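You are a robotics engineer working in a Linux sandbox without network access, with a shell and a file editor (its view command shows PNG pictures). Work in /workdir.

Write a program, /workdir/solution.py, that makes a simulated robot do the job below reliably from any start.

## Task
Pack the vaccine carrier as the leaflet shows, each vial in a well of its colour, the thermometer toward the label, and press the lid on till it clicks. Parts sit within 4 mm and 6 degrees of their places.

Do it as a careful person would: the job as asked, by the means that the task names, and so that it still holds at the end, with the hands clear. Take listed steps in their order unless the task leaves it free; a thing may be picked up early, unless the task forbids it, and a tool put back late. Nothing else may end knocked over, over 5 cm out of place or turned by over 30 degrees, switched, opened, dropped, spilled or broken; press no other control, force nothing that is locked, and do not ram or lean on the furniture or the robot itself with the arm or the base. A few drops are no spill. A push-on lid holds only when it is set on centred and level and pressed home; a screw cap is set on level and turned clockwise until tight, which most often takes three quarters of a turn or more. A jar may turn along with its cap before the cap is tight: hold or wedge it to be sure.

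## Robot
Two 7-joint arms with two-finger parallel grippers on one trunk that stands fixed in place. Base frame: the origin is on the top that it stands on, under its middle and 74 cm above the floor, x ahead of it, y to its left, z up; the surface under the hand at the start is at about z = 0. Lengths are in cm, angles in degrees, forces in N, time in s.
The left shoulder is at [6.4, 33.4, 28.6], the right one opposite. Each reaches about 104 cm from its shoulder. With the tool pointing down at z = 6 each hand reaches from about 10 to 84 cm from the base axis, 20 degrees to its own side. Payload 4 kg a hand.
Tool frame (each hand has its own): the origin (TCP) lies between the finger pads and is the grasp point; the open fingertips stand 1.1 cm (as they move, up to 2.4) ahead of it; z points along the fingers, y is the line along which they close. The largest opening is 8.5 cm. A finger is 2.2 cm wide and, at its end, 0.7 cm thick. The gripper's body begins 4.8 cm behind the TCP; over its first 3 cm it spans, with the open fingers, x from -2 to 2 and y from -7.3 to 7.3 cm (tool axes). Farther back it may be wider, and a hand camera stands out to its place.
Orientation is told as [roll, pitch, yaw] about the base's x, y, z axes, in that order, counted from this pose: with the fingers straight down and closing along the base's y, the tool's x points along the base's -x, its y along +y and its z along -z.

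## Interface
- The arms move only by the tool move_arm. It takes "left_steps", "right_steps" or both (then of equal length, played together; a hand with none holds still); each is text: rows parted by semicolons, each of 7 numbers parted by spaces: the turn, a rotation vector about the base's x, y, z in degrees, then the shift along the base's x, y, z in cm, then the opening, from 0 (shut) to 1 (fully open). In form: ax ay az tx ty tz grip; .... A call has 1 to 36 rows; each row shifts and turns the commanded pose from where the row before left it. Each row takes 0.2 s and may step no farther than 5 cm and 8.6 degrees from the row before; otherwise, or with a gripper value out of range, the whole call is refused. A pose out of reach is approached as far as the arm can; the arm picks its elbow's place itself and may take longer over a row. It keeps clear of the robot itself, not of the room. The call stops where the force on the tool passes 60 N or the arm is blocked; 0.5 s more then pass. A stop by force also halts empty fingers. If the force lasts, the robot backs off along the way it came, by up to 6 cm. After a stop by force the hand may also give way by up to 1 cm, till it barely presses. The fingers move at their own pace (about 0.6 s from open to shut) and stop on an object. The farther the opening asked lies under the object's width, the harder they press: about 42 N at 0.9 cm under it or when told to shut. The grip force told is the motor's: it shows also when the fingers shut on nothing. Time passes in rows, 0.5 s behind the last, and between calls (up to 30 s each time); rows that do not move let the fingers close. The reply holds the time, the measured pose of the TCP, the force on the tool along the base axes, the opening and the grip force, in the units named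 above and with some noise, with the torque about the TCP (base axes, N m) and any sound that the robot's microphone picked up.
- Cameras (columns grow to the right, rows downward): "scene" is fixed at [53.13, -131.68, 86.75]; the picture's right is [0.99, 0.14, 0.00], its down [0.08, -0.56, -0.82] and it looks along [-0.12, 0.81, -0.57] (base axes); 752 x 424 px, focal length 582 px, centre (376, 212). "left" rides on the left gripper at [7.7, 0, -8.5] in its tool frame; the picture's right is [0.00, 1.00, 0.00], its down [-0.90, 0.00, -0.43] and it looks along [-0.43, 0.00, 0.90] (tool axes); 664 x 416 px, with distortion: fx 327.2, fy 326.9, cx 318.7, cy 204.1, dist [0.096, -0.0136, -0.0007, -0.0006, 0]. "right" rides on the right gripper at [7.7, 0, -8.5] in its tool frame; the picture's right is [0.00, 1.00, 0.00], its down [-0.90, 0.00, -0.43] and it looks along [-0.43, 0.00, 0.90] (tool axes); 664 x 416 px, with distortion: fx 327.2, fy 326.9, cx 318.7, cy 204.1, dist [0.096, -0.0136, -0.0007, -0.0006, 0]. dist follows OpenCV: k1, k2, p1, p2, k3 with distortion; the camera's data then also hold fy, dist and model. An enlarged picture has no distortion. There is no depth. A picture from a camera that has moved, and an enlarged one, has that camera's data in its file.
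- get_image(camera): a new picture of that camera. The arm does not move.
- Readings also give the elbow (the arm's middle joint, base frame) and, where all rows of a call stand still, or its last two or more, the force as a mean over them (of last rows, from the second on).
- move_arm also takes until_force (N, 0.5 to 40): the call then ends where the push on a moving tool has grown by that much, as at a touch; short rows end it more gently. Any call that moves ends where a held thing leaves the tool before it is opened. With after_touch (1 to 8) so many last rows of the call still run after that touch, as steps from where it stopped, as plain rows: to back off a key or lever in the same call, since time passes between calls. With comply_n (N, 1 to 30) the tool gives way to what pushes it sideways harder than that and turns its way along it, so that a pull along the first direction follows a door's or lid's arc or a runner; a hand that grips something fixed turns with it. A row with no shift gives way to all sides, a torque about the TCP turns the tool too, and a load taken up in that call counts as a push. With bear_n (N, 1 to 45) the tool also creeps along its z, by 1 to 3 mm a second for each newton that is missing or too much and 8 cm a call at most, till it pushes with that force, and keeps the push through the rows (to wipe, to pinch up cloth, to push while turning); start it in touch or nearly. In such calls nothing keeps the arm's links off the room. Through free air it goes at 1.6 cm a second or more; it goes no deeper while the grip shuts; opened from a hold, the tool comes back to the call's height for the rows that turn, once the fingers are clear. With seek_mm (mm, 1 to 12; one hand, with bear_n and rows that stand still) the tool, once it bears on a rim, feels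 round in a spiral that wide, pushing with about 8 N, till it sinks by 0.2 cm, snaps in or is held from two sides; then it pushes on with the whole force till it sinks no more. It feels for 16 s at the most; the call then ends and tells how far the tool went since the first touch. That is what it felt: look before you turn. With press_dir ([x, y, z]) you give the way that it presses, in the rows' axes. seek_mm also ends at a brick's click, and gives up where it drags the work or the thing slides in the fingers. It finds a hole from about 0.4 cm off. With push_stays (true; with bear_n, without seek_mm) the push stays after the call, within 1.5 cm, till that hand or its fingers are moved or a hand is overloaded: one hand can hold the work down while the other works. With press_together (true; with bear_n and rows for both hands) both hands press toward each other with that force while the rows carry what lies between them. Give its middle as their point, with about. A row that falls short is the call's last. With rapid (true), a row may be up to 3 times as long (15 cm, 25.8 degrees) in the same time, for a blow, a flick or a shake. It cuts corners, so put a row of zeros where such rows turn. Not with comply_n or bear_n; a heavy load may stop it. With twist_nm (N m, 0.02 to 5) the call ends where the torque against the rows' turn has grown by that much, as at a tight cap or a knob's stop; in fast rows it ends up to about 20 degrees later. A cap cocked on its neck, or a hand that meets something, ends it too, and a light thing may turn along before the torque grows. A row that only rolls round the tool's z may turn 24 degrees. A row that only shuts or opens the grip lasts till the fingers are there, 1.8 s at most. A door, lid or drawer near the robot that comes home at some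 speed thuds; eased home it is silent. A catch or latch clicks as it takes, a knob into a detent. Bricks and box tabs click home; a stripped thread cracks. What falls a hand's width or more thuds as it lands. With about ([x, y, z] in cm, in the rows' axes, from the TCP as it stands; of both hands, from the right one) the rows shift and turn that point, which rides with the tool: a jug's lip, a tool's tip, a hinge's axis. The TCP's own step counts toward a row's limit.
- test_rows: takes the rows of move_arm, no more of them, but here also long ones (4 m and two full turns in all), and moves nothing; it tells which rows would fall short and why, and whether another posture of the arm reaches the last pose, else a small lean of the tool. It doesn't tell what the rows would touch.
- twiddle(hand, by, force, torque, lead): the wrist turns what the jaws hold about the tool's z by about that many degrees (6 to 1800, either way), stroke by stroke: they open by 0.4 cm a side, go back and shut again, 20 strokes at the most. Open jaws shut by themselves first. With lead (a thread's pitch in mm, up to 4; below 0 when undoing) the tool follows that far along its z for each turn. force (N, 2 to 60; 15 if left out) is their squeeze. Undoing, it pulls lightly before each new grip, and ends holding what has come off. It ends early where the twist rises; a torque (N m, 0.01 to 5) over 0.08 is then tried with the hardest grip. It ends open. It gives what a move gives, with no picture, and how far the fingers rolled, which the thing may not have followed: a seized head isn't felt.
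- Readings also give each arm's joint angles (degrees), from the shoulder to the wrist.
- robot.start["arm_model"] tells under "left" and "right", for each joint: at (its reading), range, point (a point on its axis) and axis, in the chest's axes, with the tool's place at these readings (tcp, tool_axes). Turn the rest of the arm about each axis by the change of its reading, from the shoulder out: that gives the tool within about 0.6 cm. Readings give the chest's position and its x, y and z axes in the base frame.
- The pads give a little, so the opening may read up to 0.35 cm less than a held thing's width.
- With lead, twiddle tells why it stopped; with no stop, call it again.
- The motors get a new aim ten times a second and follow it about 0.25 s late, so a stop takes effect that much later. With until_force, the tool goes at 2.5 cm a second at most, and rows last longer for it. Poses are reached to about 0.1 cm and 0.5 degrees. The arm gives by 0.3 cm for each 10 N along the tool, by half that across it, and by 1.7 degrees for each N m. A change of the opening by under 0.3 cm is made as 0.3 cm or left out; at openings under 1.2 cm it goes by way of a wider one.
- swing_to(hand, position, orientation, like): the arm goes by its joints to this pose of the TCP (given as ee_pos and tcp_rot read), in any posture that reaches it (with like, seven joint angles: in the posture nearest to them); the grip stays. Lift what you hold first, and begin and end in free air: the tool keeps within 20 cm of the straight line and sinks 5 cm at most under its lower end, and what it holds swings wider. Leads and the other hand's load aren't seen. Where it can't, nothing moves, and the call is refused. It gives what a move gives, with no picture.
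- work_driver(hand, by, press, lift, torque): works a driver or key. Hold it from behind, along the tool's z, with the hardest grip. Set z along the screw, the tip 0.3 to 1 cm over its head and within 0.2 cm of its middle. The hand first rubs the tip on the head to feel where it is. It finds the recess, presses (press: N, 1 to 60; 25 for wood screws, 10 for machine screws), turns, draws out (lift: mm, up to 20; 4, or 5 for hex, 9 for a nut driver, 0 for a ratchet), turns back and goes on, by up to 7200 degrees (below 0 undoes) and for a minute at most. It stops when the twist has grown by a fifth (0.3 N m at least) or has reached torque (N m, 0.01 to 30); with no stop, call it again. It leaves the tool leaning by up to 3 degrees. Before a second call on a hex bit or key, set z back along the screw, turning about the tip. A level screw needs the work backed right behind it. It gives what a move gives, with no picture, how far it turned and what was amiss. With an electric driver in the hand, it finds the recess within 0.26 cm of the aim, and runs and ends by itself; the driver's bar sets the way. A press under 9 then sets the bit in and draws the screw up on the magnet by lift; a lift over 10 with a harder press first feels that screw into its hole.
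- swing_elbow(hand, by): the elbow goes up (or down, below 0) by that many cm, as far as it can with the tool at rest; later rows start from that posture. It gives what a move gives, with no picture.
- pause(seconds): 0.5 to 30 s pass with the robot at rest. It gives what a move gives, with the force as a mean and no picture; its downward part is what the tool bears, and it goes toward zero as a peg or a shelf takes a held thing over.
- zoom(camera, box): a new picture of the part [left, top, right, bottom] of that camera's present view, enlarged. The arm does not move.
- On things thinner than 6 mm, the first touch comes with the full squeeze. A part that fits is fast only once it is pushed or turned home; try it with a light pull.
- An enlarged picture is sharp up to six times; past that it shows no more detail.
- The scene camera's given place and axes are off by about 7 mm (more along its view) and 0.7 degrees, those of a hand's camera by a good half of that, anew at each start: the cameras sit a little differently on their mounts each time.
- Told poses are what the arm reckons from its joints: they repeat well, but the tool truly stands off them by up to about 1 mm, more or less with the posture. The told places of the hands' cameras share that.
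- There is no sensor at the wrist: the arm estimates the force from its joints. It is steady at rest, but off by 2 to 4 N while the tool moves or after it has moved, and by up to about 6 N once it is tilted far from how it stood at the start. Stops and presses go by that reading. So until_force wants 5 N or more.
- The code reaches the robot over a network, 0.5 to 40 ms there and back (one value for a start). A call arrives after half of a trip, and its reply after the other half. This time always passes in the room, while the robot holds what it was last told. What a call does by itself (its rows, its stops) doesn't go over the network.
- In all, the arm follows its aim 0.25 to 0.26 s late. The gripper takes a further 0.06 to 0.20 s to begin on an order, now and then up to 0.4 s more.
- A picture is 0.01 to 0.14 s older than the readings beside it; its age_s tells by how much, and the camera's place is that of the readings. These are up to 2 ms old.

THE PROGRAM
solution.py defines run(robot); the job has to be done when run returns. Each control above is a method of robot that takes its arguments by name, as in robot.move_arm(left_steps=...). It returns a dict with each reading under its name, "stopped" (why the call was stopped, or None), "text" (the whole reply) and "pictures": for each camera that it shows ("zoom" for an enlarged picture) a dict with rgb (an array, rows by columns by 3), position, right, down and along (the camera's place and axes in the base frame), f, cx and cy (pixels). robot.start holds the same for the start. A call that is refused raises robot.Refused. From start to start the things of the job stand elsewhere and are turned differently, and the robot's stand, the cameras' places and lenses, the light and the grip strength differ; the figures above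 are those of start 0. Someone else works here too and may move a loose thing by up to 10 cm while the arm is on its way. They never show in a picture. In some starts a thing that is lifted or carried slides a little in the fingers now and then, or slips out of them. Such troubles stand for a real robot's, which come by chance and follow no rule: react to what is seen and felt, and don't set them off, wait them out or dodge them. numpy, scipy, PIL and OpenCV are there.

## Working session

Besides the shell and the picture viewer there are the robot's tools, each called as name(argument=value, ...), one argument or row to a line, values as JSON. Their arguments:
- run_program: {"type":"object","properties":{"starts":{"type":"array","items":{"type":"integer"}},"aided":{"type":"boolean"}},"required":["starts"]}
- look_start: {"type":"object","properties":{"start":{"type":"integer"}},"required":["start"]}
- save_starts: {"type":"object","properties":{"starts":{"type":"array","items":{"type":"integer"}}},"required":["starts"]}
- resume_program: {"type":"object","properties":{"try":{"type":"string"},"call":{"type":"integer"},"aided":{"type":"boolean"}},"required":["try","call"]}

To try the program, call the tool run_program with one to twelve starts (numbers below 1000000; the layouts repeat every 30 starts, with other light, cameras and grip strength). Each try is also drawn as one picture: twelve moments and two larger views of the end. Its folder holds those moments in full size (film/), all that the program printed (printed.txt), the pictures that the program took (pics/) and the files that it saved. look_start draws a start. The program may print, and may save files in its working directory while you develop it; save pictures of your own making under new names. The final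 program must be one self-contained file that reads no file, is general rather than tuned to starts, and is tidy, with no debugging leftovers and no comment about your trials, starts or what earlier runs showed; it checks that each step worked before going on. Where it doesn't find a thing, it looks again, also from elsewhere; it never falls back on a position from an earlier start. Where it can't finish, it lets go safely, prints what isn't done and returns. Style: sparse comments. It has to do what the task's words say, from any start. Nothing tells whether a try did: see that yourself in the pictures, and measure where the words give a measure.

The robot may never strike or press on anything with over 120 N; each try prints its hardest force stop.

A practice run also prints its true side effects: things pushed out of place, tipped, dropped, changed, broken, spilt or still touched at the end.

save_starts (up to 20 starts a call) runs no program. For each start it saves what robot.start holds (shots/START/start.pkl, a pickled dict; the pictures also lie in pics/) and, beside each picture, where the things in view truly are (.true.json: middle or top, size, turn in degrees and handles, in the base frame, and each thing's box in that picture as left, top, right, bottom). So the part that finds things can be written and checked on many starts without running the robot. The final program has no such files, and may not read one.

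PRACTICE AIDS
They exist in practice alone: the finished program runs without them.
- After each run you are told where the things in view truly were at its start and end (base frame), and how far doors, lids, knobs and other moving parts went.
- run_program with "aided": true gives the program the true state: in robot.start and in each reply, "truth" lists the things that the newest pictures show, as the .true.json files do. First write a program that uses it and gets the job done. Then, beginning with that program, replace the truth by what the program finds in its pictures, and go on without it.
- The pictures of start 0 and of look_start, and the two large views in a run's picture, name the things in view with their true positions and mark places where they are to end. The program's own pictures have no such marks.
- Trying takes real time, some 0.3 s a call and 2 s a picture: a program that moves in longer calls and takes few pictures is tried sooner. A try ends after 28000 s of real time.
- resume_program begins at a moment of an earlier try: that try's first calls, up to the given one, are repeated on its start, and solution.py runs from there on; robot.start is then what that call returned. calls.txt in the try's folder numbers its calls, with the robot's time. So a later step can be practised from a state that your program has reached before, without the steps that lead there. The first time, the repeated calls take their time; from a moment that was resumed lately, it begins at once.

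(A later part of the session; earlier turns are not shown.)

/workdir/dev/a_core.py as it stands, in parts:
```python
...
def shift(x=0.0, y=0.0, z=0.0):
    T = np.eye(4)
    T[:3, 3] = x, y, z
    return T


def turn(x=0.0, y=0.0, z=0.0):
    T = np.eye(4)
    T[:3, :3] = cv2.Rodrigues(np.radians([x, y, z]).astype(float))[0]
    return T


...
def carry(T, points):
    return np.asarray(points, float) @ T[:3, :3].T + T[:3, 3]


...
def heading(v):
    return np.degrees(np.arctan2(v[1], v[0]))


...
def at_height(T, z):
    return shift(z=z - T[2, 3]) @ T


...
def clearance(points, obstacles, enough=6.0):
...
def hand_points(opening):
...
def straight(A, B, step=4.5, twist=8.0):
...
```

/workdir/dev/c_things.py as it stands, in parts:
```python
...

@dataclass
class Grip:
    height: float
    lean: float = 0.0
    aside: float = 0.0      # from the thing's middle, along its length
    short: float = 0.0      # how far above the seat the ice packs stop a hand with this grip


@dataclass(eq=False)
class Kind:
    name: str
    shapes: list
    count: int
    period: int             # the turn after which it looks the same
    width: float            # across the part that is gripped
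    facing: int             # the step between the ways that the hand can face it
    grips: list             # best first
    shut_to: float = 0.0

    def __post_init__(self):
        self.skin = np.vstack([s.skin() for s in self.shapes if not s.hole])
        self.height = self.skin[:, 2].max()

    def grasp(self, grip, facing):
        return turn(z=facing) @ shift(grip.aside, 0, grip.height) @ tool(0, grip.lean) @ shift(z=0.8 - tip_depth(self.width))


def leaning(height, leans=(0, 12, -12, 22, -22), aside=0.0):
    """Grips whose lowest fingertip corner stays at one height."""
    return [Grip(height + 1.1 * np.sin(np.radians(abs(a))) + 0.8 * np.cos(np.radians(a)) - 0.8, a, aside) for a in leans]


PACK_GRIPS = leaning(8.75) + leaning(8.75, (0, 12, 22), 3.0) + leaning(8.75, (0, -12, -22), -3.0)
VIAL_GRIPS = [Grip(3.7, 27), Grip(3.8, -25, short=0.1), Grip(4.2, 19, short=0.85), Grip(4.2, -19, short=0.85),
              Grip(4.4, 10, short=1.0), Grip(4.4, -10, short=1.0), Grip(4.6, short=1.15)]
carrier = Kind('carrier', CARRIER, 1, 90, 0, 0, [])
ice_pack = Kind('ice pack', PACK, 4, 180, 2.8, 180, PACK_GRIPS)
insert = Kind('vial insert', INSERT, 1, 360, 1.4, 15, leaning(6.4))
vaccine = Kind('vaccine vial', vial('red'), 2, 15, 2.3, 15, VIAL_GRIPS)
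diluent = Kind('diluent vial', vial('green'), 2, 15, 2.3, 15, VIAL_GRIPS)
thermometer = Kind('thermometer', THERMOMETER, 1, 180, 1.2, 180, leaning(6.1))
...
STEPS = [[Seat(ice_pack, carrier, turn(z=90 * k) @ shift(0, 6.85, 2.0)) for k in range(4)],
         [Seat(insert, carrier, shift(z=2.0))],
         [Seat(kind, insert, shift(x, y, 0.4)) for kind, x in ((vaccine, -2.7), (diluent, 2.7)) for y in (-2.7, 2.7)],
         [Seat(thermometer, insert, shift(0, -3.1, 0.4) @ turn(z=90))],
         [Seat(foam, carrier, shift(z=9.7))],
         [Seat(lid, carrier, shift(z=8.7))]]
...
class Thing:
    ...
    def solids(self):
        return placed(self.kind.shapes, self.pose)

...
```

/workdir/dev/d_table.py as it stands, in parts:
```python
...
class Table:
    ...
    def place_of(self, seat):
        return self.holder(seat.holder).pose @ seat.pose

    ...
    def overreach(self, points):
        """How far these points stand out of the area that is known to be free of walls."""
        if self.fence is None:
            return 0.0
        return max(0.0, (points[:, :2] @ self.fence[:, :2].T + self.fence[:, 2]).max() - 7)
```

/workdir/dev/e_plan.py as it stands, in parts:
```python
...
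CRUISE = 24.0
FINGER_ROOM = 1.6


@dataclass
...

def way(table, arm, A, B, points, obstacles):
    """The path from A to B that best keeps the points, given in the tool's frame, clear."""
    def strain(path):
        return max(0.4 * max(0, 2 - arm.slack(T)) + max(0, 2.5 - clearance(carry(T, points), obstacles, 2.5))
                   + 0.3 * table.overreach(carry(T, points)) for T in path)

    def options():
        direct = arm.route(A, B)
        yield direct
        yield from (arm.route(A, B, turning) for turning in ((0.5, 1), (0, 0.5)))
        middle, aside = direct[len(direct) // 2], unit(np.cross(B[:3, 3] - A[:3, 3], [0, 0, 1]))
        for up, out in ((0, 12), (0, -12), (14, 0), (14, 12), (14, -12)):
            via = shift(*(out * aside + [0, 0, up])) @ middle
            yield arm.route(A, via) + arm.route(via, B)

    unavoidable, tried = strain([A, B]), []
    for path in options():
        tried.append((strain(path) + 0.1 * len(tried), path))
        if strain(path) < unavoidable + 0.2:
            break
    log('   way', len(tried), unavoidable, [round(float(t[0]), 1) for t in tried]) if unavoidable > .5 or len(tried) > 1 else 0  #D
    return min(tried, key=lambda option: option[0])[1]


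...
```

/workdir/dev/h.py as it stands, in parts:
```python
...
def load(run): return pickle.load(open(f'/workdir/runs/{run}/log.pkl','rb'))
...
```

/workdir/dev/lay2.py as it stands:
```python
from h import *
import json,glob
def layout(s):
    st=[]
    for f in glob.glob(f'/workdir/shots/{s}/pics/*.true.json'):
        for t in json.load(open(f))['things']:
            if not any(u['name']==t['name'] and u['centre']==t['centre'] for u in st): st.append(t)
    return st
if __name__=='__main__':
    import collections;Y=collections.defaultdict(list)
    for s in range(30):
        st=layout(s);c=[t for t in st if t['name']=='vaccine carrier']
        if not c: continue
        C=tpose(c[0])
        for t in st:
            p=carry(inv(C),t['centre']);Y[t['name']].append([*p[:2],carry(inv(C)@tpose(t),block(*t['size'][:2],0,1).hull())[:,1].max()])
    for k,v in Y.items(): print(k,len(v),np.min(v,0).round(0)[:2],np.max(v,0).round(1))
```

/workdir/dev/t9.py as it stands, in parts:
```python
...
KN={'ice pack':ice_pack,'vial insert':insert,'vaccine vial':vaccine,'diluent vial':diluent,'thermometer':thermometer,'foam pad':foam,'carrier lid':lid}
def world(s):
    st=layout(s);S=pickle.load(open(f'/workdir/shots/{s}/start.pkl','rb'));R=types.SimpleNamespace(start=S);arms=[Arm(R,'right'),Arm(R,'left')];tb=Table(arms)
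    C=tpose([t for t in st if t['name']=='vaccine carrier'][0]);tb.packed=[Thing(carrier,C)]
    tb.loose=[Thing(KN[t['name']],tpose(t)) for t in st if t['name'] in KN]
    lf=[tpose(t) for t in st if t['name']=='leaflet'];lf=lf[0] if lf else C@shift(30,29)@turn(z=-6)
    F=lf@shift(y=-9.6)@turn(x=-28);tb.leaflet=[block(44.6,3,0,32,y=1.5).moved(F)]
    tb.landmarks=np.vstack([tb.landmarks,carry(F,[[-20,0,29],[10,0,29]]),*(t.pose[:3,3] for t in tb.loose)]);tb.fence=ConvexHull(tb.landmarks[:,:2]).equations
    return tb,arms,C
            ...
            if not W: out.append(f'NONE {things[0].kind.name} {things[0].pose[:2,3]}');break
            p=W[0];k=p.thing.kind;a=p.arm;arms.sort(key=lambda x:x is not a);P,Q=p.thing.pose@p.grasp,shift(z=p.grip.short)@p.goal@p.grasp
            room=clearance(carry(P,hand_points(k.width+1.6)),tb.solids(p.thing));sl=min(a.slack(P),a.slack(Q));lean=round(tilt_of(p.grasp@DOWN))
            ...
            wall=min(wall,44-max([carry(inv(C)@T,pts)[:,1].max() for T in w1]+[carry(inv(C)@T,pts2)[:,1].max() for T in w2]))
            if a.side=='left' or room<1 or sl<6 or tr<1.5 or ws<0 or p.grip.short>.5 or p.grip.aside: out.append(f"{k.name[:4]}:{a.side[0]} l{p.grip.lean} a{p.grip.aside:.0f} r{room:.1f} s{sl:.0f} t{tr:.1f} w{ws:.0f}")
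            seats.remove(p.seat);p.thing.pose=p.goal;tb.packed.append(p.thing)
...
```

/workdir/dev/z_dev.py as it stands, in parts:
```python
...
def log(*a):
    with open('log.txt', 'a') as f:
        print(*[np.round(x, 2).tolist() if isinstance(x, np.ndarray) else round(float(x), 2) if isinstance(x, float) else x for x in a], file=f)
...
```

```bash
cd /workdir/dev && python3 - <<'E'
s=open('c_things.py').read()
s=s.replace("    short: float = 0.0      # how far above the seat the ice packs stop a hand with this grip\n","")
s=s.replace("    shut_to: float = 0.0\n","    shut_to: float = 0.0\n    drop: float = 0.0       # how far it may be left to slide home by itself\n")
a=s.index('VIAL_GRIPS = ');b=s.index('carrier = Kind')
s=s[:a]+"VIAL_GRIPS = [Grip(3.7, 27), Grip(3.8, -25), Grip(4.2, 19), Grip(4.2, -19), Grip(4.4, 10), Grip(4.4, -10), Grip(4.6)]\n"+s[b:]
s=s.replace("2.3, 15, VIAL_GRIPS)","2.3, 15, VIAL_GRIPS, drop=1.2)")
open('c_things.py','w').write(s)
s=open('e_plan.py').read()
a=s.index('@dataclass\nclass Plan');b=s.index('def way(')
s=s[:a]+'''@dataclass
class Plan:
    merit: float
    arm: Arm
    thing: Thing
    grasp: np.ndarray
    seat: Seat
    goal: np.ndarray
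    short: float            # how far above the seat the hand has to stop


def ease(table, arms, T, opening, obstacles, least):
    """For each arm that can come straight down to this pose, how comfortably it does so."""
    slack = {arm: min(arm.slack(T), arm.slack(at_height(T, CRUISE))) for arm in arms}
    if max(slack.values()) < 2:
        return {}
    hand = carry(T, hand_points(opening))
    room = min(clearance(hand + [0, 0, up], obstacles, 2.5) for up in (0, 3, 8, CRUISE - T[2, 3]))
    if room < least:
        return {}
    merit = 1.5 * np.log(room - least + 0.3) + 0.3 * clearance(hand, table.leaflet, 5.0) - 0.25 * table.overreach(hand)
    return {arm: merit + 0.08 * min(s, 18) for arm, s in slack.items() if s >= 2}


def shortfall(T, kind, obstacles):
    """The least rise from this pose, up to the kind's drop, at which the hand has room."""
    hand, short = carry(T, hand_points(kind.width)), kind.drop
    while short > 0.01 and clearance(hand + [0, 0, short - 0.15], obstacles, 0) >= SNUG:
        short -= 0.15
    return short


def plans(table, arms, things, goals):
    """The ways to bring one of the things to one of the goals (seat and pose), best first."""
    ways = []
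    for kind in dict.fromkeys(thing.kind for thing in things):
        for rank, grip in enumerate(kind.grips):
            grasps, puts = {facing: kind.grasp(grip, facing) for facing in range(0, 360, kind.facing)}, []
            for (seat, pose), (facing, G) in itertools.product([g for g in goals if g[0].kind is kind], grasps.items()):
                short = shortfall(pose @ G, kind, table.solids())
                eases = ease(table, arms, shift(z=short) @ pose @ G, kind.width, table.solids(), SNUG)
                puts += [(seat, pose, facing, short, arm, merit - 2.0 * short) for arm, merit in eases.items()]
            for thing, (facing, G) in itertools.product([t for t in things if t.kind is kind and puts], grasps.items()):
                eases = ease(table, arms, thing.pose @ G, kind.width + FINGER_ROOM, table.solids(thing), 0.0)
                ways += [Plan(merit + eases[arm] - 0.3 * rank + 2.0 * (arm.side == 'right'), arm, thing, G, seat,
                              pose @ turn(z=final - facing), short)
                         for seat, pose, final, short, arm, merit in puts if arm in eases and (final - facing) % kind.period == 0]
    return sorted(ways, key=lambda plan: -plan.merit)


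'''+s[b:]
s=s.replace("FINGER_ROOM = 1.6\n","FINGER_ROOM = 1.6\nSNUG = -0.2                 # the hand's model is a little larger than the hand\n")
open('e_plan.py','w').write(s)
s=open('t9.py').read()
s=s.replace("p.grip.short","p.short").replace("p.grip.aside:.0f","np.hypot(*p.grasp[:2,3]):.0f").replace("p.grip.aside","np.hypot(*p.grasp[:2,3])>2").replace("l{p.grip.lean} ","l{lean} d{p.short:.1f} ")
open('t9.py','w').write(s)
E
(python3 t9.py $(seq 0 14) > o1.txt &  python3 t9.py $(seq 15 29) > o2.txt; wait); cat o1.txt o2.txt
```

```text
0 18s wall 6.9 | dilu:r l27 d-0.0 a1 r3.8 s5 t6.0 w18 | vacc:r l27 d-0.0 a1 r3.5 s4 t6.0 w18 | vacc:r l19 d-0.0 a1 r1.0 s22 t6.0 w20 | NONE diluent vial [ 13.7 -27.5]
1 17s wall 4.9 | vacc:r l27 d-0.0 a1 r1.8 s4 t6.0 w16 | dilu:r l27 d-0.0 a1 r2.0 s5 t6.0 w16 | vacc:l l27 d-0.0 a1 r2.4 s29 t6.0 w20
2 22s wall 9.1 | vacc:r l27 d-0.0 a1 r2.3 s4 t6.0 w16 | dilu:r l27 d-0.0 a1 r2.8 s5 t6.0 w16 | dilu:l l27 d-0.0 a1 r1.8 s23 t6.0 w26
3 20s wall 10.2 | dilu:r l27 d-0.0 a1 r1.4 s5 t4.3 w14 | vacc:r l19 d-0.0 a1 r2.5 s14 t1.1 w15 | foam:l l12 d0.0 a0 r3.7 s40 t4.3 w20
4 21s wall 9.1 | dilu:r l27 d-0.0 a1 r2.5 s5 t6.0 w18 | vacc:r l27 d-0.0 a1 r3.1 s3 t6.0 w16 | dilu:l l19 d-0.0 a1 r3.7 s10 t6.0 w25
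5 22s wall 4.9 | dilu:r l27 d-0.0 a1 r3.7 s6 t6.0 w20 | vacc:r l27 d-0.0 a1 r0.7 s8 t6.0 w17 | vacc:l l10 d0.9 a0 r2.4 s34 t4.4 w19
6 23s wall 8.9 | vial:l l0 d0.0 a0 r3.7 s38 t3.8 w36 | dilu:r l27 d-0.0 a1 r2.5 s6 t6.0 w17 | dilu:r l27 d-0.0 a1 r1.4 s5 t2.6 w13
7 19s wall 9.3 | vacc:r l27 d-0.0 a1 r2.6 s4 t6.0 w19 | dilu:r l27 d-0.0 a1 r2.4 s5 t2.9 w18 | vacc:r l19 d-0.0 a1 r0.7 s23 t5.3 w24 | NONE diluent vial [ 13.5 -29.4]
8 23s wall 3.8 | NONE ice pack [54.9 -0.3] | vacc:r l19 d-0.0 a1 r3.1 s4 t6.0 w13 | vacc:r l27 d-0.0 a1 r1.5 s3 t6.0 w17 | dilu:l l27 d-0.0 a1 r1.1 s18 t6.0 w38
9 20s wall 5.4 | dilu:r l27 d-0.0 a1 r3.4 s6 t4.5 w19 | vacc:r l27 d-0.0 a1 r2.4 s5 t6.0 w16 | dilu:l l10 d0.9 a0 r1.3 s42 t2.9 w32
10 18s wall 1.0 | ice :r l12 d0.0 a0 r6.0 s3 t2.0 w17 | vial:l l0 d0.0 a0 r4.3 s31 t4.4 w36 | vacc:l l27 d-0.0 a1 r2.8 s16 t6.0 w20 | vacc:l l19 d-0.0 a1 r1.3 s32 t6.0 w9 | dilu:l l19 d-0.0 a1 r1.6 s17 t1.8 w11
11 13s wall 9.6 | dilu:r l27 d-0.0 a1 r2.1 s5 t6.0 w18 | vacc:r l27 d-0.0 a1 r1.5 s4 t6.0 w18 | dilu:l l27 d-0.0 a1 r1.3 s11 t5.4 w24
12 17s wall 3.2 | dilu:r l27 d-0.0 a1 r3.2 s5 t5.1 w18 | vacc:r l27 d-0.0 a1 r4.7 s4 t4.7 w17 | dilu:l l27 d-0.0 a1 r2.0 s14 t3.5 w25
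13 20s wall 7.2 | ice :r l0 d0.0 a0 r5.3 s5 t2.1 w20 | dilu:r l27 d-0.0 a1 r3.7 s5 t3.7 w18 | vacc:r l27 d-0.0 a1 r2.5 s4 t5.9 w17 | dilu:l l27 d-0.0 a1 r2.7 s20 t6.0 w36 | vacc:l l27 d-0.0 a1 r3.2 s18 t6.0 w20
14 20s wall 8.7 | dilu:r l27 d-0.0 a1 r3.2 s4 t3.8 w14 | dilu:l l27 d-0.0 a1 r3.1 s27 t4.8 w38
15 20s wall 7.5 | dilu:r l27 d-0.0 a1 r4.3 s4 t2.5 w17 | dilu:r l27 d-0.0 a1 r3.9 s4 t6.0 w14
16 22s wall 4.7 | vacc:r l27 d-0.0 a1 r4.1 s4 t6.0 w19 | dilu:r l27 d-0.0 a1 r2.3 s5 t6.0 w18 | dilu:l l27 d-0.0 a1 r2.9 s10 t6.0 w32
17 20s wall 8.9 | dilu:r l27 d-0.0 a1 r2.6 s3 t6.0 w16
18 19s wall 4.0 | vacc:l l27 d-0.0 a1 r2.1 s22 t5.7 w23
19 21s wall 8.8 | ice :r l22 d0.0 a4 r2.3 s16 t1.9 w25 | dilu:l l27 d-0.0 a1 r0.5 s30 t1.1 w38
20 20s wall 7.9 | dilu:r l27 d-0.0 a1 r3.0 s6 t3.7 w18 | vacc:r l27 d-0.0 a1 r2.5 s5 t3.8 w19 | dilu:l l19 d-0.0 a1 r2.4 s12 t6.0 w27 | vacc:l l10 d0.9 a0 r1.3 s39 t1.5 w34
21 19s wall 9.8 | ice :r l0 d0.0 a0 r6.0 s4 t2.1 w12 | vacc:l l27 d-0.0 a1 r2.4 s28 t4.8 w28 | lid:r l0 d0.0 a0 r6.0 s20 t1.4 w28
22 20s wall 3.4 | dilu:l l27 d-0.0 a1 r2.4 s9 t3.4 w30 | vacc:l l27 d-0.0 a1 r1.1 s22 t1.9 w23
23 22s wall 3.5 | dilu:r l27 d-0.0 a1 r2.4 s5 t2.8 w14
24 20s wall 5.9 | ice :r l22 d0.0 a4 r0.4 s11 t1.9 w20 | dilu:r l27 d-0.0 a1 r3.3 s5 t6.0 w18 | vacc:r l27 d-0.0 a1 r2.9 s4 t6.0 w16 | dilu:l l27 d-0.0 a1 r2.8 s14 t6.0 w25 | vacc:l l27 d-0.0 a1 r0.3 s28 t-3.5 w20
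25 21s wall 7.4 | vacc:r l27 d-0.0 a1 r3.3 s4 t4.9 w19 | dilu:r l27 d-0.0 a1 r2.7 s5 t6.0 w16 | dilu:l l27 d-0.0 a1 r3.0 s32 t6.0 w31
26 19s wall 6.7 | dilu:r l27 d-0.0 a1 r2.9 s4 t6.0 w17
27 15s wall 6.0 | dilu:l l27 d-0.0 a1 r2.7 s25 t6.0 w29 | vacc:l l27 d-0.0 a1 r2.2 s26 t6.0 w20
28 19s wall 6.8 | dilu:r l27 d-0.0 a1 r2.4 s5 t6.0 w18 | vacc:r l27 d-0.0 a1 r1.4 s4 t6.0 w16 | dilu:l l27 d-0.0 a1 r1.8 s30 t6.0 w26
29 18s wall 10.6 | dilu:r l27 d-0.0 a1 r0.4 s5 t6.0 w20
```

```bash
cd /workdir/dev && cat > t13.py <<'E'
from t9 import *
tb,arms,C=world(int(sys.argv[1]))
print(C[:2,3],heading(C[:3,0]),[(t.kind.name[:4],*t.pose[:2,3].round()) for t in tb.loose])
for x in STEPS[0]+STEPS[1]: tb.packed.append(Thing(x.kind,tb.place_of(x)))
v=min(tb.loose,key=lambda t:np.hypot(*(t.pose[:2,3]-[13.7,-28])))
tb.loose=[t for t in tb.loose if t is v or t.kind in(lid,foam,thermometer)]
for g in VIAL_GRIPS:
    print(g.lean,'pick',[(a.side[0],f) for f in range(0,360,15) for a in ease(tb,arms,v.pose@v.kind.grasp(g,f),3.9,tb.solids(v),0)])
    for x in STEPS[2]:
        o=[]
        for f in range(0,360,15):
            T=tb.place_of(x)@vaccine.grasp(g,f);sh=shortfall(T,vaccine,tb.solids())
            o+=[(a.side[0],f,round(sh,1),round(a.slack(T))) for a in ease(tb,arms,shift(z=sh)@T,2.3,tb.solids(),SNUG)]
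        print('    ',x.pose[:2,3],o)
E
python3 t13.py 0
```

```text
[ 31.5 -18. ] -45.0 [('ice ', np.float64(49.0), np.float64(-23.0)), ('ice ', np.float64(53.0), np.float64(-27.0)), ('ice ', np.float64(58.0), np.float64(-57.0)), ('ice ', np.float64(47.0), np.float64(-50.0)), ('vial', np.float64(13.0), np.float64(-7.0)), ('vacc', np.float64(9.0), np.float64(2.0)), ('vacc', np.float64(17.0), np.float64(14.0)), ('dilu', np.float64(14.0), np.float64(-28.0)), ('dilu', np.float64(22.0), np.float64(2.0)), ('ther', np.float64(11.0), np.float64(9.0)), ('foam', np.float64(24.0), np.float64(-42.0)), ('lid', np.float64(44.0), np.float64(8.0))]
27 pick []
     [-2.7 -2.7] [('l', 45, -0.0, 29)]
     [-2.7  2.7] [('r', 315, -0.0, 4)]
     [ 2.7 -2.7] [('r', 135, -0.0, 5), ('l', 135, -0.0, 10)]
     [2.7 2.7] [('l', 225, -0.0, 35)]
-25 pick []
     [-2.7 -2.7] [('r', 225, 1.1, 27), ('l', 225, 1.1, 42)]
     [-2.7  2.7] [('r', 135, 1.1, 4), ('l', 135, 1.1, 27)]
     [ 2.7 -2.7] [('r', 315, 1.1, 22), ('l', 315, 1.1, 12)]
     [2.7 2.7] [('l', 45, 1.1, 35)]
19 pick []
     [-2.7 -2.7] [('r', 30, 1.2, 5), ('l', 30, 1.2, 22), ('l', 45, -0.0, 33), ('l', 60, 1.2, 43)]
     [-2.7  2.7] [('r', 300, 1.2, 2), ('l', 300, 1.2, 14), ('r', 315, -0.0, 7), ('l', 315, -0.0, 3), ('r', 330, 1.2, 11)]
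     [ 2.7 -2.7] [('r', 120, 1.2, 6), ('l', 120, 1.2, 27), ('r', 135, -0.0, 12), ('l', 135, -0.0, 20), ('r', 150, 1.2, 15), ('l', 150, 1.2, 16)]
     [2.7 2.7] [('r', 210, 1.2, 6), ('l', 210, 1.2, 28), ('r', 225, -0.0, 2), ('l', 225, -0.0, 36), ('l', 240, 1.2, 45)]
-19 pick []
     [-2.7 -2.7] [('r', 210, 1.2, 20), ('l', 210, 1.2, 41), ('r', 225, -0.0, 22), ('l', 225, -0.0, 47), ('r', 240, 1.2, 24), ('l', 240, 1.2, 52)]
     [-2.7  2.7] [('r', 120, 1.2, 2), ('l', 120, 1.2, 40), ('r', 135, -0.0, 7), ('l', 135, -0.0, 36), ('r', 150, 1.2, 11), ('l', 150, 1.2, 33)]
     [ 2.7 -2.7] [('r', 300, 1.2, 22), ('l', 300, 1.2, 27), ('r', 315, -0.0, 19), ('l', 315, -0.0, 20), ('r', 330, 1.2, 15)]
     [2.7 2.7] [('r', 30, 1.2, 6), ('l', 30, 1.2, 28), ('r', 45, -0.0, 2), ('l', 45, -0.0, 36), ('l', 60, 1.2, 45)]
10 pick []
     [-2.7 -2.7] [('r', 30, 1.2, 14), ('l', 30, 1.2, 26), ('r', 45, 0.9, 4), ('l', 45, 0.9, 39), ('l', 60, 1.2, 48)]
     [-2.7  2.7] [('r', 300, 1.2, 7), ('l', 300, 1.2, 18), ('r', 315, 0.9, 11), ('l', 315, 0.9, 5), ('r', 330, 1.2, 13)]
     [ 2.7 -2.7] [('r', 120, 1.2, 14), ('l', 120, 1.2, 37), ('r', 135, 0.9, 14), ('l', 135, 0.9, 35), ('r', 150, 1.2, 12), ('l', 150, 1.2, 33)]
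     [2.7 2.7] [('r', 210, 1.2, 9), ('l', 210, 1.2, 37), ('r', 225, 0.9, 6), ('l', 225, 0.9, 41), ('r', 240, 1.2, 3), ('l', 240, 1.2, 45)]
-10 pick []
     [-2.7 -2.7] [('r', 210, 1.2, 14), ('l', 210, 1.2, 52), ('r', 225, 0.9, 15), ('l', 225, 0.9, 52), ('r', 240, 1.2, 16), ('l', 240, 1.2, 48)]
     [-2.7  2.7] [('r', 120, 1.2, 7), ('l', 120, 1.2, 52), ('r', 135, 0.9, 11), ('l', 135, 0.9, 50), ('r', 150, 1.2, 13), ('l', 150, 1.2, 49)]
     [ 2.7 -2.7] [('r', 300, 1.2, 16), ('l', 300, 1.2, 31), ('r', 315, 0.9, 14), ('l', 315, 0.9, 13), ('r', 330, 1.2, 12)]
     [2.7 2.7] [('r', 30, 1.2, 9), ('l', 30, 1.2, 37), ('r', 45, 0.9, 6), ('l', 45, 0.9, 41), ('l', 60, 1.2, 45)]
0.0 pick []
     [-2.7 -2.7] [('r', 0, 1.2, 8), ('l', 0, 1.2, 4), ('r', 45, 1.2, 8), ('l', 45, 1.2, 44), ('l', 90, 1.2, 44), ('r', 135, 1.2, 8), ('l', 135, 1.2, 44), ('r', 180, 1.2, 8), ('l', 180, 1.2, 44), ('r', 225, 1.2, 8), ('l', 225, 1.2, 44), ('r', 270, 1.2, 8), ('l', 270, 1.2, 44), ('r', 315, 1.2, 8), ('l', 315, 1.2, 5)]
     [-2.7  2.7] [('r', 0, 1.2, 17), ('r', 45, 1.2, 17), ('l', 45, 1.2, 42), ('l', 90, 1.2, 42), ('r', 135, 1.2, 17), ('l', 135, 1.2, 42), ('r', 180, 1.2, 17), ('l', 180, 1.2, 42), ('r', 225, 1.2, 17), ('l', 225, 1.2, 42), ('r', 270, 1.2, 17), ('l', 270, 1.2, 42), ('r', 315, 1.2, 17), ('l', 315, 1.2, 10)]
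     [ 2.7 -2.7] [('r', 0, 1.2, 10), ('l', 0, 1.2, 3), ('r', 45, 1.2, 7), ('l', 45, 1.2, 48), ('r', 90, 1.2, 2), ('l', 90, 1.2, 51), ('r', 135, 1.2, 10), ('l', 135, 1.2, 51), ('r', 180, 1.2, 10), ('l', 180, 1.2, 51), ('r', 225, 1.2, 10), ('l', 225, 1.2, 51), ('r', 270, 1.2, 10), ('l', 270, 1.2, 51), ('r', 315, 1.2, 10), ('l', 315, 1.2, 6)]
     [2.7 2.7] [('r', 0, 1.2, 19), ('r', 45, 1.2, 10), ('l', 45, 1.2, 43), ('l', 90, 1.2, 49), ('r', 135, 1.2, 19), ('l', 135, 1.2, 49), ('r', 180, 1.2, 19), ('l', 180, 1.2, 49), ('r', 225, 1.2, 19), ('l', 225, 1.2, 49), ('r', 270, 1.2, 19), ('l', 270, 1.2, 49), ('r', 315, 1.2, 19), ('l', 315, 1.2, 11)]
```

```bash
cd /workdir/dev && cat > t14.py <<'E'
from t9 import *
tb,arms,C=world(int(sys.argv[1]))
for x in STEPS[0]+STEPS[1]: tb.packed.append(Thing(x.kind,tb.place_of(x)))
v=min(tb.loose,key=lambda t:np.hypot(*(t.pose[:2,3]-[13.7,-28])))
tb.loose=[t for t in tb.loose if t is v or t.kind in(lid,foam,thermometer)]
v.pose=shift(*v.pose[:3,3]);print(v.pose[:3,3],arms[0].shoulder)
for g in VIAL_GRIPS+[Grip(3.7,35),Grip(3.7,40)]:
    o=[]
    for f in range(0,360,15):
        T=v.pose@v.kind.grasp(g,f);H=carry(T,hand_points(3.9))
        for a in arms:
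            sl=min(a.slack(T),a.slack(at_height(T,24)))
            if sl>0: o.append((min(clearance(H+[0,0,u],tb.solids(v)) for u in (0,3,8,20)),a.side[0],f,round(sl),[round(float(clearance(H+[0,0,u],tb.solids(v))),1) for u in (0,3,8,20)],round(float(clearance(H,tb.fixtures)),1)))
    print(g.lean,[x[1:] for x in sorted(o,reverse=True)[:2]])
for s in range(30):
    st=layout(s);print(s,len([t for t in st if t['name'] in KN]),[(t['name'][:4],round(float(np.hypot(t['centre'][0]-6.4,abs(t['centre'][1])-33.4)),1)) for t in st if t['name'] in KN and np.hypot(t['centre'][0]-6.4,abs(t['centre'][1])-33.4)<19],end='; ')
E
python3 t14.py 0; python3 t14.py 7 | head -10
```

```text
[ 13.7 -27.5   0. ] [  6.41 -33.35  28.55]
27 [('l', 345, 8, [-1.1, -1.1, -1.3, -1.3], -1.1), ('l', 120, 8, [-0.5, -0.5, -0.5, -2.3], -0.5)]
-25 [('l', 255, 9, [-0.2, 1.1, 0.0, -0.1], 1.7), ('l', 165, 10, [0.4, 0.7, -0.1, -0.5], 1.3)]
19 [('l', 330, 5, [-2.7, -2.8, -2.8, -2.8], -2.7), ('l', 120, 18, [-1.1, -1.1, -1.1, -2.9], -1.1)]
-19 [('l', 225, 32, [-0.5, 0.6, -0.3, -0.3], 1.5), ('l', 240, 24, [-0.5, 0.2, -0.8, -0.8], 1.0)]
10 [('l', 330, 20, [-0.8, -0.8, -0.8, -2.8], -0.8), ('l', 105, 31, [-0.6, -0.6, -0.6, -2.9], -0.6)]
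-10 [('l', 165, 25, [-0.3, -1.1, -1.3, -1.4], -0.3), ('l', 225, 39, [-0.3, -1.3, -2.0, -2.0], -0.3)]
0.0 [('l', 165, 33, [-2.4, -2.4, -2.4, -2.4], -2.4), ('l', 180, 33, [-1.2, -1.2, -3.0, -3.0], -1.2)]
35 [('l', 105, 1, [0.2, -0.2, -0.2, -0.9], 0.2), ('l', 90, 1, [0.4, -0.5, -1.0, -1.0], 0.4)]
40 [('l', 0, 15, [-0.4, 0.2, -0.6, -0.6], 1.2), ('l', 45, 31, [-0.6, -0.2, 0.0, 0.0], 1.8)]
0 12 [('dilu', 9.4)]; 1 11 []; 2 12 []; 3 12 [('vacc', 11.4), ('foam', 17.4)]; 4 12 [('dilu', 18.3)]; 5 12 []; 6 12 [('vial', 17.1), ('ther', 18.1)]; 7 12 [('dilu', 8.1)]; 8 12 []; 9 12 [('dilu', 17.8), ('dilu', 16.7)]; 10 12 []; 11 11 []; 12 12 [('dilu', 17.5)]; 13 12 []; 14 12 []; 15 12 [('dilu', 14.8)]; 16 12 [('ice ', 15.2)]; 17 12 [('dilu', 18.9), ('foam', 18.8)]; 18 12 [('foam', 18.9)]; 19 12 []; 20 12 [('vacc', 15.5)]; 21 12 []; 22 12 [('vacc', 18.8), ('dilu', 15.4)]; 23 12 []; 24 12 [('vacc', 11.5)]; 25 12 [('vacc', 17.2)]; 26 12 []; 27 12 []; 28 12 []; 29 12 [('vacc', 18.4)]; [ 13.5 -29.4   0. ] [  6.02 -33.55  28.6 ]
27 [('l', 90, 0, [-2.0, -2.3, -2.3, -2.3], -2.0), ('l', 75, 8, [-0.8, -0.8, -2.6, -2.6], -0.8)]
-25 [('l', 180, 20, [-0.2, 0.6, -0.6, -0.6], 1.2), ('l', 240, 20, [-0.6, 0.5, -0.7, -0.7], 1.1)]
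19 [('l', 105, 16, [-1.3, -1.3, -1.3, -3.2], -1.3), ('l', 345, 10, [-1.1, -1.0, -3.6, -3.6], -1.1)]
-19 [('l', 210, 42, [-0.7, -0.1, -1.1, -1.1], 0.7), ('l', 195, 33, [-0.4, -0.4, -1.3, -1.3], 0.5)]
10 [('l', 315, 7, [-1.9, -1.9, -1.8, -3.7], -1.9), ('l', 105, 33, [-2.1, -2.1, -1.9, -3.9], -2.1)]
-10 [('l', 150, 15, [-0.7, -0.7, -0.7, -2.5], -0.7), ('l', 255, 7, [-0.7, -0.7, -2.4, -2.5], -0.7)]
0.0 [('l', 255, 4, [-1.0, -1.0, -3.2, -3.2], -1.0), ('l', 165, 29, [-1.3, -1.3, -3.2, -3.2], -1.3)]
35 [('l', 30, 43, [-0.3, -0.5, -1.9, -1.9], -0.1), ('l', 75, 7, [-0.2, -1.0, -2.0, -2.0], -0.2)]
40 [('l', 30, 42, [-0.7, 0.2, -0.7, -0.7], 1.1), ('l', 15, 30, [-0.4, -0.1, -1.0, -1.0], 0.8)]
```

```bash
cd /workdir/dev && cat > t14.py <<'E'
from t9 import *
for s in (0,7):
  tb,arms,C=world(s)
  for x in STEPS[0]+STEPS[1]: tb.packed.append(Thing(x.kind,tb.place_of(x)))
  v=min(tb.loose,key=lambda t:np.hypot(*(t.pose[:2,3]-[13.7,-28])))
  tb.loose=[t for t in tb.loose if t is v or t.kind in(lid,foam,thermometer)]
  v.pose=shift(*v.pose[:3,3]);print(v.pose[:3,3],C[:2,3],heading(C[:3,0]),[(t.kind.name[:4],t.pose[:2,3].round().tolist()) for t in tb.loose])
  for g in [Grip(4.4,-25),Grip(4.4,-19),Grip(3.7,27),Grip(3.7,35),Grip(3.7,45),Grip(3.7,55),Grip(3.7,65)]:
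   for a in arms:
    o=[]
    for f in range(0,360,15):
        T=v.pose@v.kind.grasp(g,f);E=at_height(T@shift(z=-15),24);P=[T,shift(z=3)@T,shift(z=6)@T,*straight(shift(z=6)@T,E,7)]
        sl=min(a.slack(X) for X in P)
        c=[round(float(clearance(carry(X,hand_points(3.9)),tb.solids(v))),1) for X in P]
        if sl>0: o.append((min(c),a.side[0],f,round(sl),c))
    print(g.lean,[x[1:] for x in sorted(o,reverse=True)[:1]])
E
python3 t14.py
```

```text
[ 13.7 -27.5   0. ] [ 31.5 -18. ] -45.0 [('dilu', [14.0, -28.0]), ('ther', [11.0, 9.0]), ('foam', [24.0, -42.0]), ('lid', [44.0, 8.0])]
-25 []
-25 [('l', 285, 0, [0.4, 0.4, -0.1, 1.2, 3.6])]
-19 []
-19 [('l', 240, 24, [-0.3, 0.2, -0.8, 1.6, 4.0])]
27 []
27 [('l', 120, 8, [-0.5, -0.5, -0.5, -1.3, 0.3, 1.0])]
35 []
35 [('l', 120, 8, [-1.1, -1.1, -1.1, 0.5, 1.3, 2.9])]
45 []
45 [('l', 120, 2, [0.2, 0.2, 0.2, -0.2, -0.8, -0.6])]
55 []
55 [('l', 60, 0, [-1.0, -1.0, 0.4, 3.1, 6.0, 6.0])]
65 []
65 [('l', 45, 5, [-0.9, -0.7, -0.8, 1.2, 5.8, 6.0])]
[ 13.5 -29.4   0. ] [ 31.5 -18. ] -45.0 [('dilu', [14.0, -29.0]), ('ther', [17.0, 13.0]), ('foam', [42.0, -40.0]), ('lid', [43.0, 9.0])]
-25 []
-25 [('l', 180, 8, [-0.2, 0.5, -0.6, 2.4, 5.5])]
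-19 []
-19 [('l', 225, 34, [-0.6, -0.4, -0.9, 1.0, 3.5])]
27 []
27 [('l', 105, 1, [-0.9, -0.9, -0.9, -1.6, -0.4, 0.4])]
35 []
35 [('l', 120, 8, [-1.6, -1.6, -1.6, -0.7, 0.1, 1.4])]
45 []
45 [('l', 75, 4, [-0.7, 0.3, -0.5, 2.4, 5.6, 6.0])]
55 []
55 [('l', 60, 3, [-0.9, -0.6, 0.5, 3.1, 6.0, 6.0])]
65 []
65 [('l', 45, 8, [-1.0, -1.0, -0.8, 1.2, 5.8, 6.0])]
```

```bash
cd /workdir/dev && sed -i 's/for g in \[Grip(4.4,-25).*\]:/for g in [Grip(4.4,-30),Grip(4.4,-35),Grip(4.4,-40),Grip(4.4,-45)]:/' t14.py && python3 t14.py; python3 - <<'E'
import cv2,numpy as np
ims=[cv2.resize(cv2.imread(f'/workdir/shots/{s}/pics/000_scene.png')[0:330,60:460],None,fx=2,fy=2,interpolation=cv2.INTER_CUBIC) for s in (0,7)]
cv2.imwrite('m1.png',np.hstack(ims))
E
cat ../runs/010_start0/printed.txt | tail -20; cat ../runs/010_start7/printed.txt | tail
```

```text
[ 13.7 -27.5   0. ] [ 31.5 -18. ] -45.0 [('dilu', [14.0, -28.0]), ('ther', [11.0, 9.0]), ('foam', [24.0, -42.0]), ('lid', [44.0, 8.0])]
-30 [('r', 255, 1, [-0.5, 1.3, 0.9, 3.2, 5.0, 6.0])]
-30 [('l', 300, 7, [-0.4, -0.4, -0.4, 0.1, 1.4, 3.1])]
-35 [('r', 270, 3, [1.3, 1.3, 1.3, 3.6, 4.7, 6.0])]
-35 [('l', 300, 8, [-0.2, -0.2, -0.2, 1.0, 2.4, 2.9])]
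-40 [('r', 285, 3, [1.0, 1.2, 1.2, 3.0, 4.1, 5.1])]
-40 [('l', 300, 11, [0.0, 0.0, 0.0, 1.6, 1.1, 0.7])]
-45 [('r', 150, 6, [1.1, 1.2, 1.2, 3.1, 4.3, 6.0])]
-45 [('l', 285, 3, [0.8, 1.2, 1.2, 3.3, 4.2, 4.2])]
[ 13.5 -29.4   0. ] [ 31.5 -18. ] -45.0 [('dilu', [14.0, -29.0]), ('ther', [17.0, 13.0]), ('foam', [42.0, -40.0]), ('lid', [43.0, 9.0])]
-30 [('r', 180, 0, [-0.6, 0.7, 0.3, 2.7, 4.8, 6.0])]
-30 [('l', 240, 18, [-0.8, 0.1, 0.3, 2.7, 4.7, 6.0])]
-35 [('r', 165, 2, [0.7, 0.7, 0.7, 3.2, 4.5, 6.0])]
-35 [('l', 195, 24, [-0.9, -0.8, 0.1, 4.2, 6.0, 6.0])]
-40 [('r', 165, 6, [0.6, 0.7, 0.7, 3.5, 5.1, 6.0])]
-40 [('l', 240, 20, [-0.8, -0.5, 0.8, 3.1, 5.9, 6.0])]
-45 [('r', 270, 7, [0.4, 0.4, 0.4, 2.9, 4.4, 6.0])]
-45 [('l', 270, 0, [0.4, 0.4, 0.4, 2.9, 4.4, 6.0])]
   grip r [21.9   1.54  5.24] F [ 4.4 -2.9  1.4] w 2.37 41.4 
   in 1.12 r [ 31.5  -21.22   8.74] F [ 3.2 -2.6 -0.1] w 2.37 42.0 touch
   end [ 2.69 -2.69  2.4 ] -12 0
== thermometer [10.7, 9.1, 3.4] right [np.float64(3.6), np.float64(1.1), 29, 22, -15]
   test every row is in reach 
   grip r [11.09  9.08  7.73] F [3.9 0.1 3.1] w 1.2 42.2 
   in 1.73 r [ 29.62 -19.92  11.82] F [ 3.3 -1.7  3.5] w 1.2 41.3 touch
   end [ 0.   -3.11  2.4 ] 89 0
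== foam pad [24.0, -42.3, 1.7] right [np.float64(9.0), 1, 11, 33, -22]
   test every row is in reach 
   grip r [ 24.2  -42.97   4.46] F [ 0.1 -1.3  4. ] w 1.17 41.0 
   in 0.03 r [ 31.97 -17.55  13.65] F [ 1.5 -0.3  3.3] w 0.99 41.8 touch
   end [ 0.   -0.71  9.  ] 0 8
== carrier lid [43.5, 7.6, 4.6] right [np.float64(6.9), 1, 39, 21, 0]
   test every row is in reach 
   grip r [43.55  7.65  9.59] F [ 4.3 -0.2  5.4] w 1.61 41.9 
   in 0.09 r [ 31.47 -17.99  18.44] F [ 1.9 -0.2  0.8] w 1.61 41.6 touch
   press -0.11 r [ 31.43 -18.06  18.24] F [ 2.7  0.1 -0.4] w 1.61 42.2 touch
['heard: snap', "stopped in row 15 (right hand): the force on the tool changed by as much as was asked; the commanded pose now lies on the row's line, as far along as the tool got"]
   end [0.  0.  8.7] 0 0
   in -0.04 r [ 31.73 -18.33  13.66] F [ 0.4 -0.3  1. ] w 1.08 24.4 touch
   end [ 0.64 -0.07  9.1 ] -180 6
== carrier lid [42.7, 9.2, 4.6] right [np.float64(10.3), 1, 38, 22, 0]
   test every row is in reach 
   grip r [42.66  9.21  9.63] F [ 0.5 -0.5  1.7] w 1.6 24.7 
   in 0.23 r [ 31.46 -17.96  18.58] F [-0.6 -2.   3.4] w 1.6 25.1 touch
   press -0.35 r [ 31.52 -17.9   18.  ] F [-4.3 -2.5 26. ] w 1.55 24.5 
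[]
   SLID pressed [-0.  -0.   0.6] tilt 1 dyaw 0 w 1.55 [31.6, -17.9, 13.6] [8.8, 18.5]
   end [-0.07  0.07  8.7 ] 0 2
```

View /workdir/dev/m1.png

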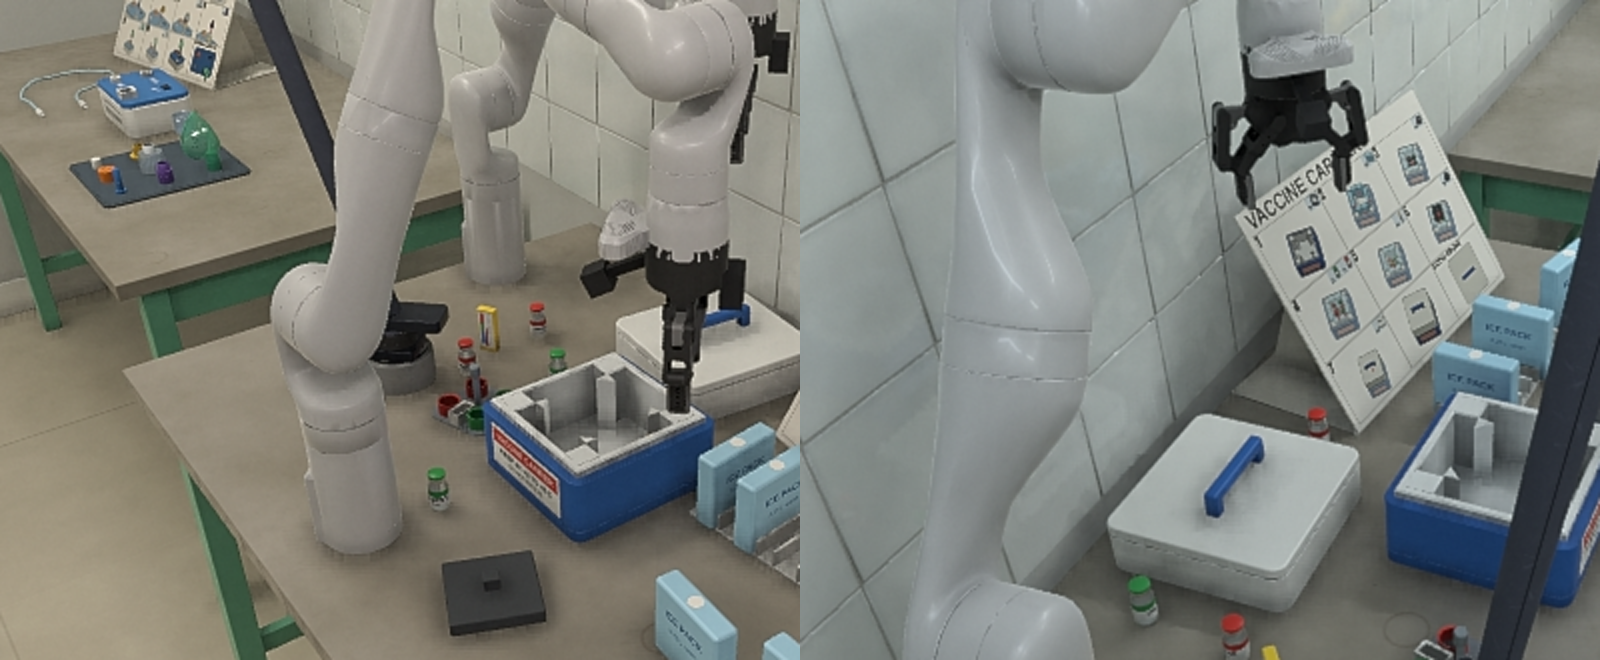

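```bash
cd /workdir/dev && grep -A5 -E "dilu.*\[13\.[57]" ../runs/010_start0/printed.txt ../runs/010_start7/printed.txt | cut -c1-220; grep -n -i -E "no plan|none" ../runs/010_start[07]/printed.txt | head; python3 - <<'E'
import pickle
S=pickle.load(open('/workdir/shots/0/start.pkl','rb'))
print(S['arm_model']['right'])
E
```

```text
../runs/010_start0/printed.txt:== diluent vial [13.7, -27.5, 2.5] left [np.float64(-0.1), np.float64(-0.12), 14, 35, 30]
../runs/010_start0/printed.txt-   parked r [ 54.12 -41.74  88.57] F [ 3.1 -3.3 -0.5] w 3.04 0.1 
../runs/010_start0/printed.txt-[-5.8 -3.7  4.1 45.6  0.4 58.1  0.2]
../runs/010_start0/printed.txt-   unparked l [27.02  3.96 36.01] F [ 0.   0.  -1.4] w 8.53 0.1 
../runs/010_start0/printed.txt-[48.4  6.5 -6.3 89.8  0.7 83.7  0.5]
../runs/010_start0/printed.txt-   test every row is in reach 
--
../runs/010_start7/printed.txt:== diluent vial [13.5, -29.4, 2.5] left [np.float64(0.2), np.float64(-0.22), 10, 35, -20]
../runs/010_start7/printed.txt-   test every row is in reach 
../runs/010_start7/printed.txt-   grip l [ 14.04 -29.51   5.19] F [0.2 2.  0.5] w 2.37 24.7 
../runs/010_start7/printed.txt-   in 1.02 l [ 34.69 -18.05   8.64] F [-1.7  0.4  1.1] w 2.37 25.0 touch
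../runs/010_start7/printed.txt-   end [2.69 2.55 2.4 ] -169 0
../runs/010_start7/printed.txt-== diluent vial [33.5, 22.0, 2.5] right [np.float64(3.4), np.float64(-0.02), 11, 11, 20]
{'at': [47.45, 26.89, 82.32, 99.7, -27.28, 77.9, -139.96], 'range': [[-175.0, 175.0], [-126.0, 126.0], [-175.0, 175.0], [2.0, 145.0], [-175.0, 175.0], [-117.0, 117.0], [-175.0, 175.0]], 'point': [[6.0, -33.0, -12.83], [6.4, -33.36, 0.0], [13.3, -26.79, 18.77], [20.05, -19.3, 37.25], [35.95, -31.97, 32.59], [43.88, -38.63, 30.36], [43.89, -38.61, 13.62]], 'axis': [[0.0, 0.0, 1.0], [-0.7367, 0.6762, 0.0], [-0.3058, -0.3332, -0.8919], [0.4993, 0.7415, -0.4482], [-0.7475, 0.6302, 0.2098], [0.6445, 0.7646, -0.0001], [0.0002, 0.0, 1.0]], 'slides': [False, False, False, False, False, False, False], 'tcp': [43.89, -38.61, -0.59], 'tool_axes': [[-1.0, 0.0016, 0.0002], [0.0016, 1.0, 0.0], [-0.0002, 0.0, -1.0]]}
```

```bash
cd /workdir/dev && grep -A9 -E "dilu.*\[13\.[57]" ../runs/010_start0/printed.txt | tail -4| cut -c1-220; grep -n -E "33\.4|base|column" t_aided.py | cut -c1-260; ls ../runs/010_start0/ ../runs/010_start0/film; grep -n "" ../runs/010_start0/calls.txt | sed -n '150,156p' | cut -c1-200
```

```text
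   grip l [ 14.53 -27.59   5.16] F [ 1.3 -1.3 -2. ] w 2.39 41.6 
   CARRY l [ 30.77 -34.47  24.99] F [-1.6  0.1  1.2] w 2.39 41.9 fell short

right_grip_width: 3.04
51:        o=MAST+L.base+R.base+[block(200,10,0,100,y=49).moved(C)]
../runs/010_start0/:
calls.txt
film
film.png
log.pkl
pics
printed.txt
solution.py

../runs/010_start0/film:
00_0s.png
01_26s.png
02_43s.png
03_68s.png
04_92s.png
05_117s.png
06_147s.png
07_173s.png
08_218s.png
09_270s.png
10_319s.png
11_374s.png
150:150 164.5 s get_image
151:151 165.6 s move_arm
152:152 167.1 s move_arm
153:153 167.1 s get_image
154:154 169.2 s move_arm
155:155 172.1 s move_arm
156:156 172.1 s test_rows
```

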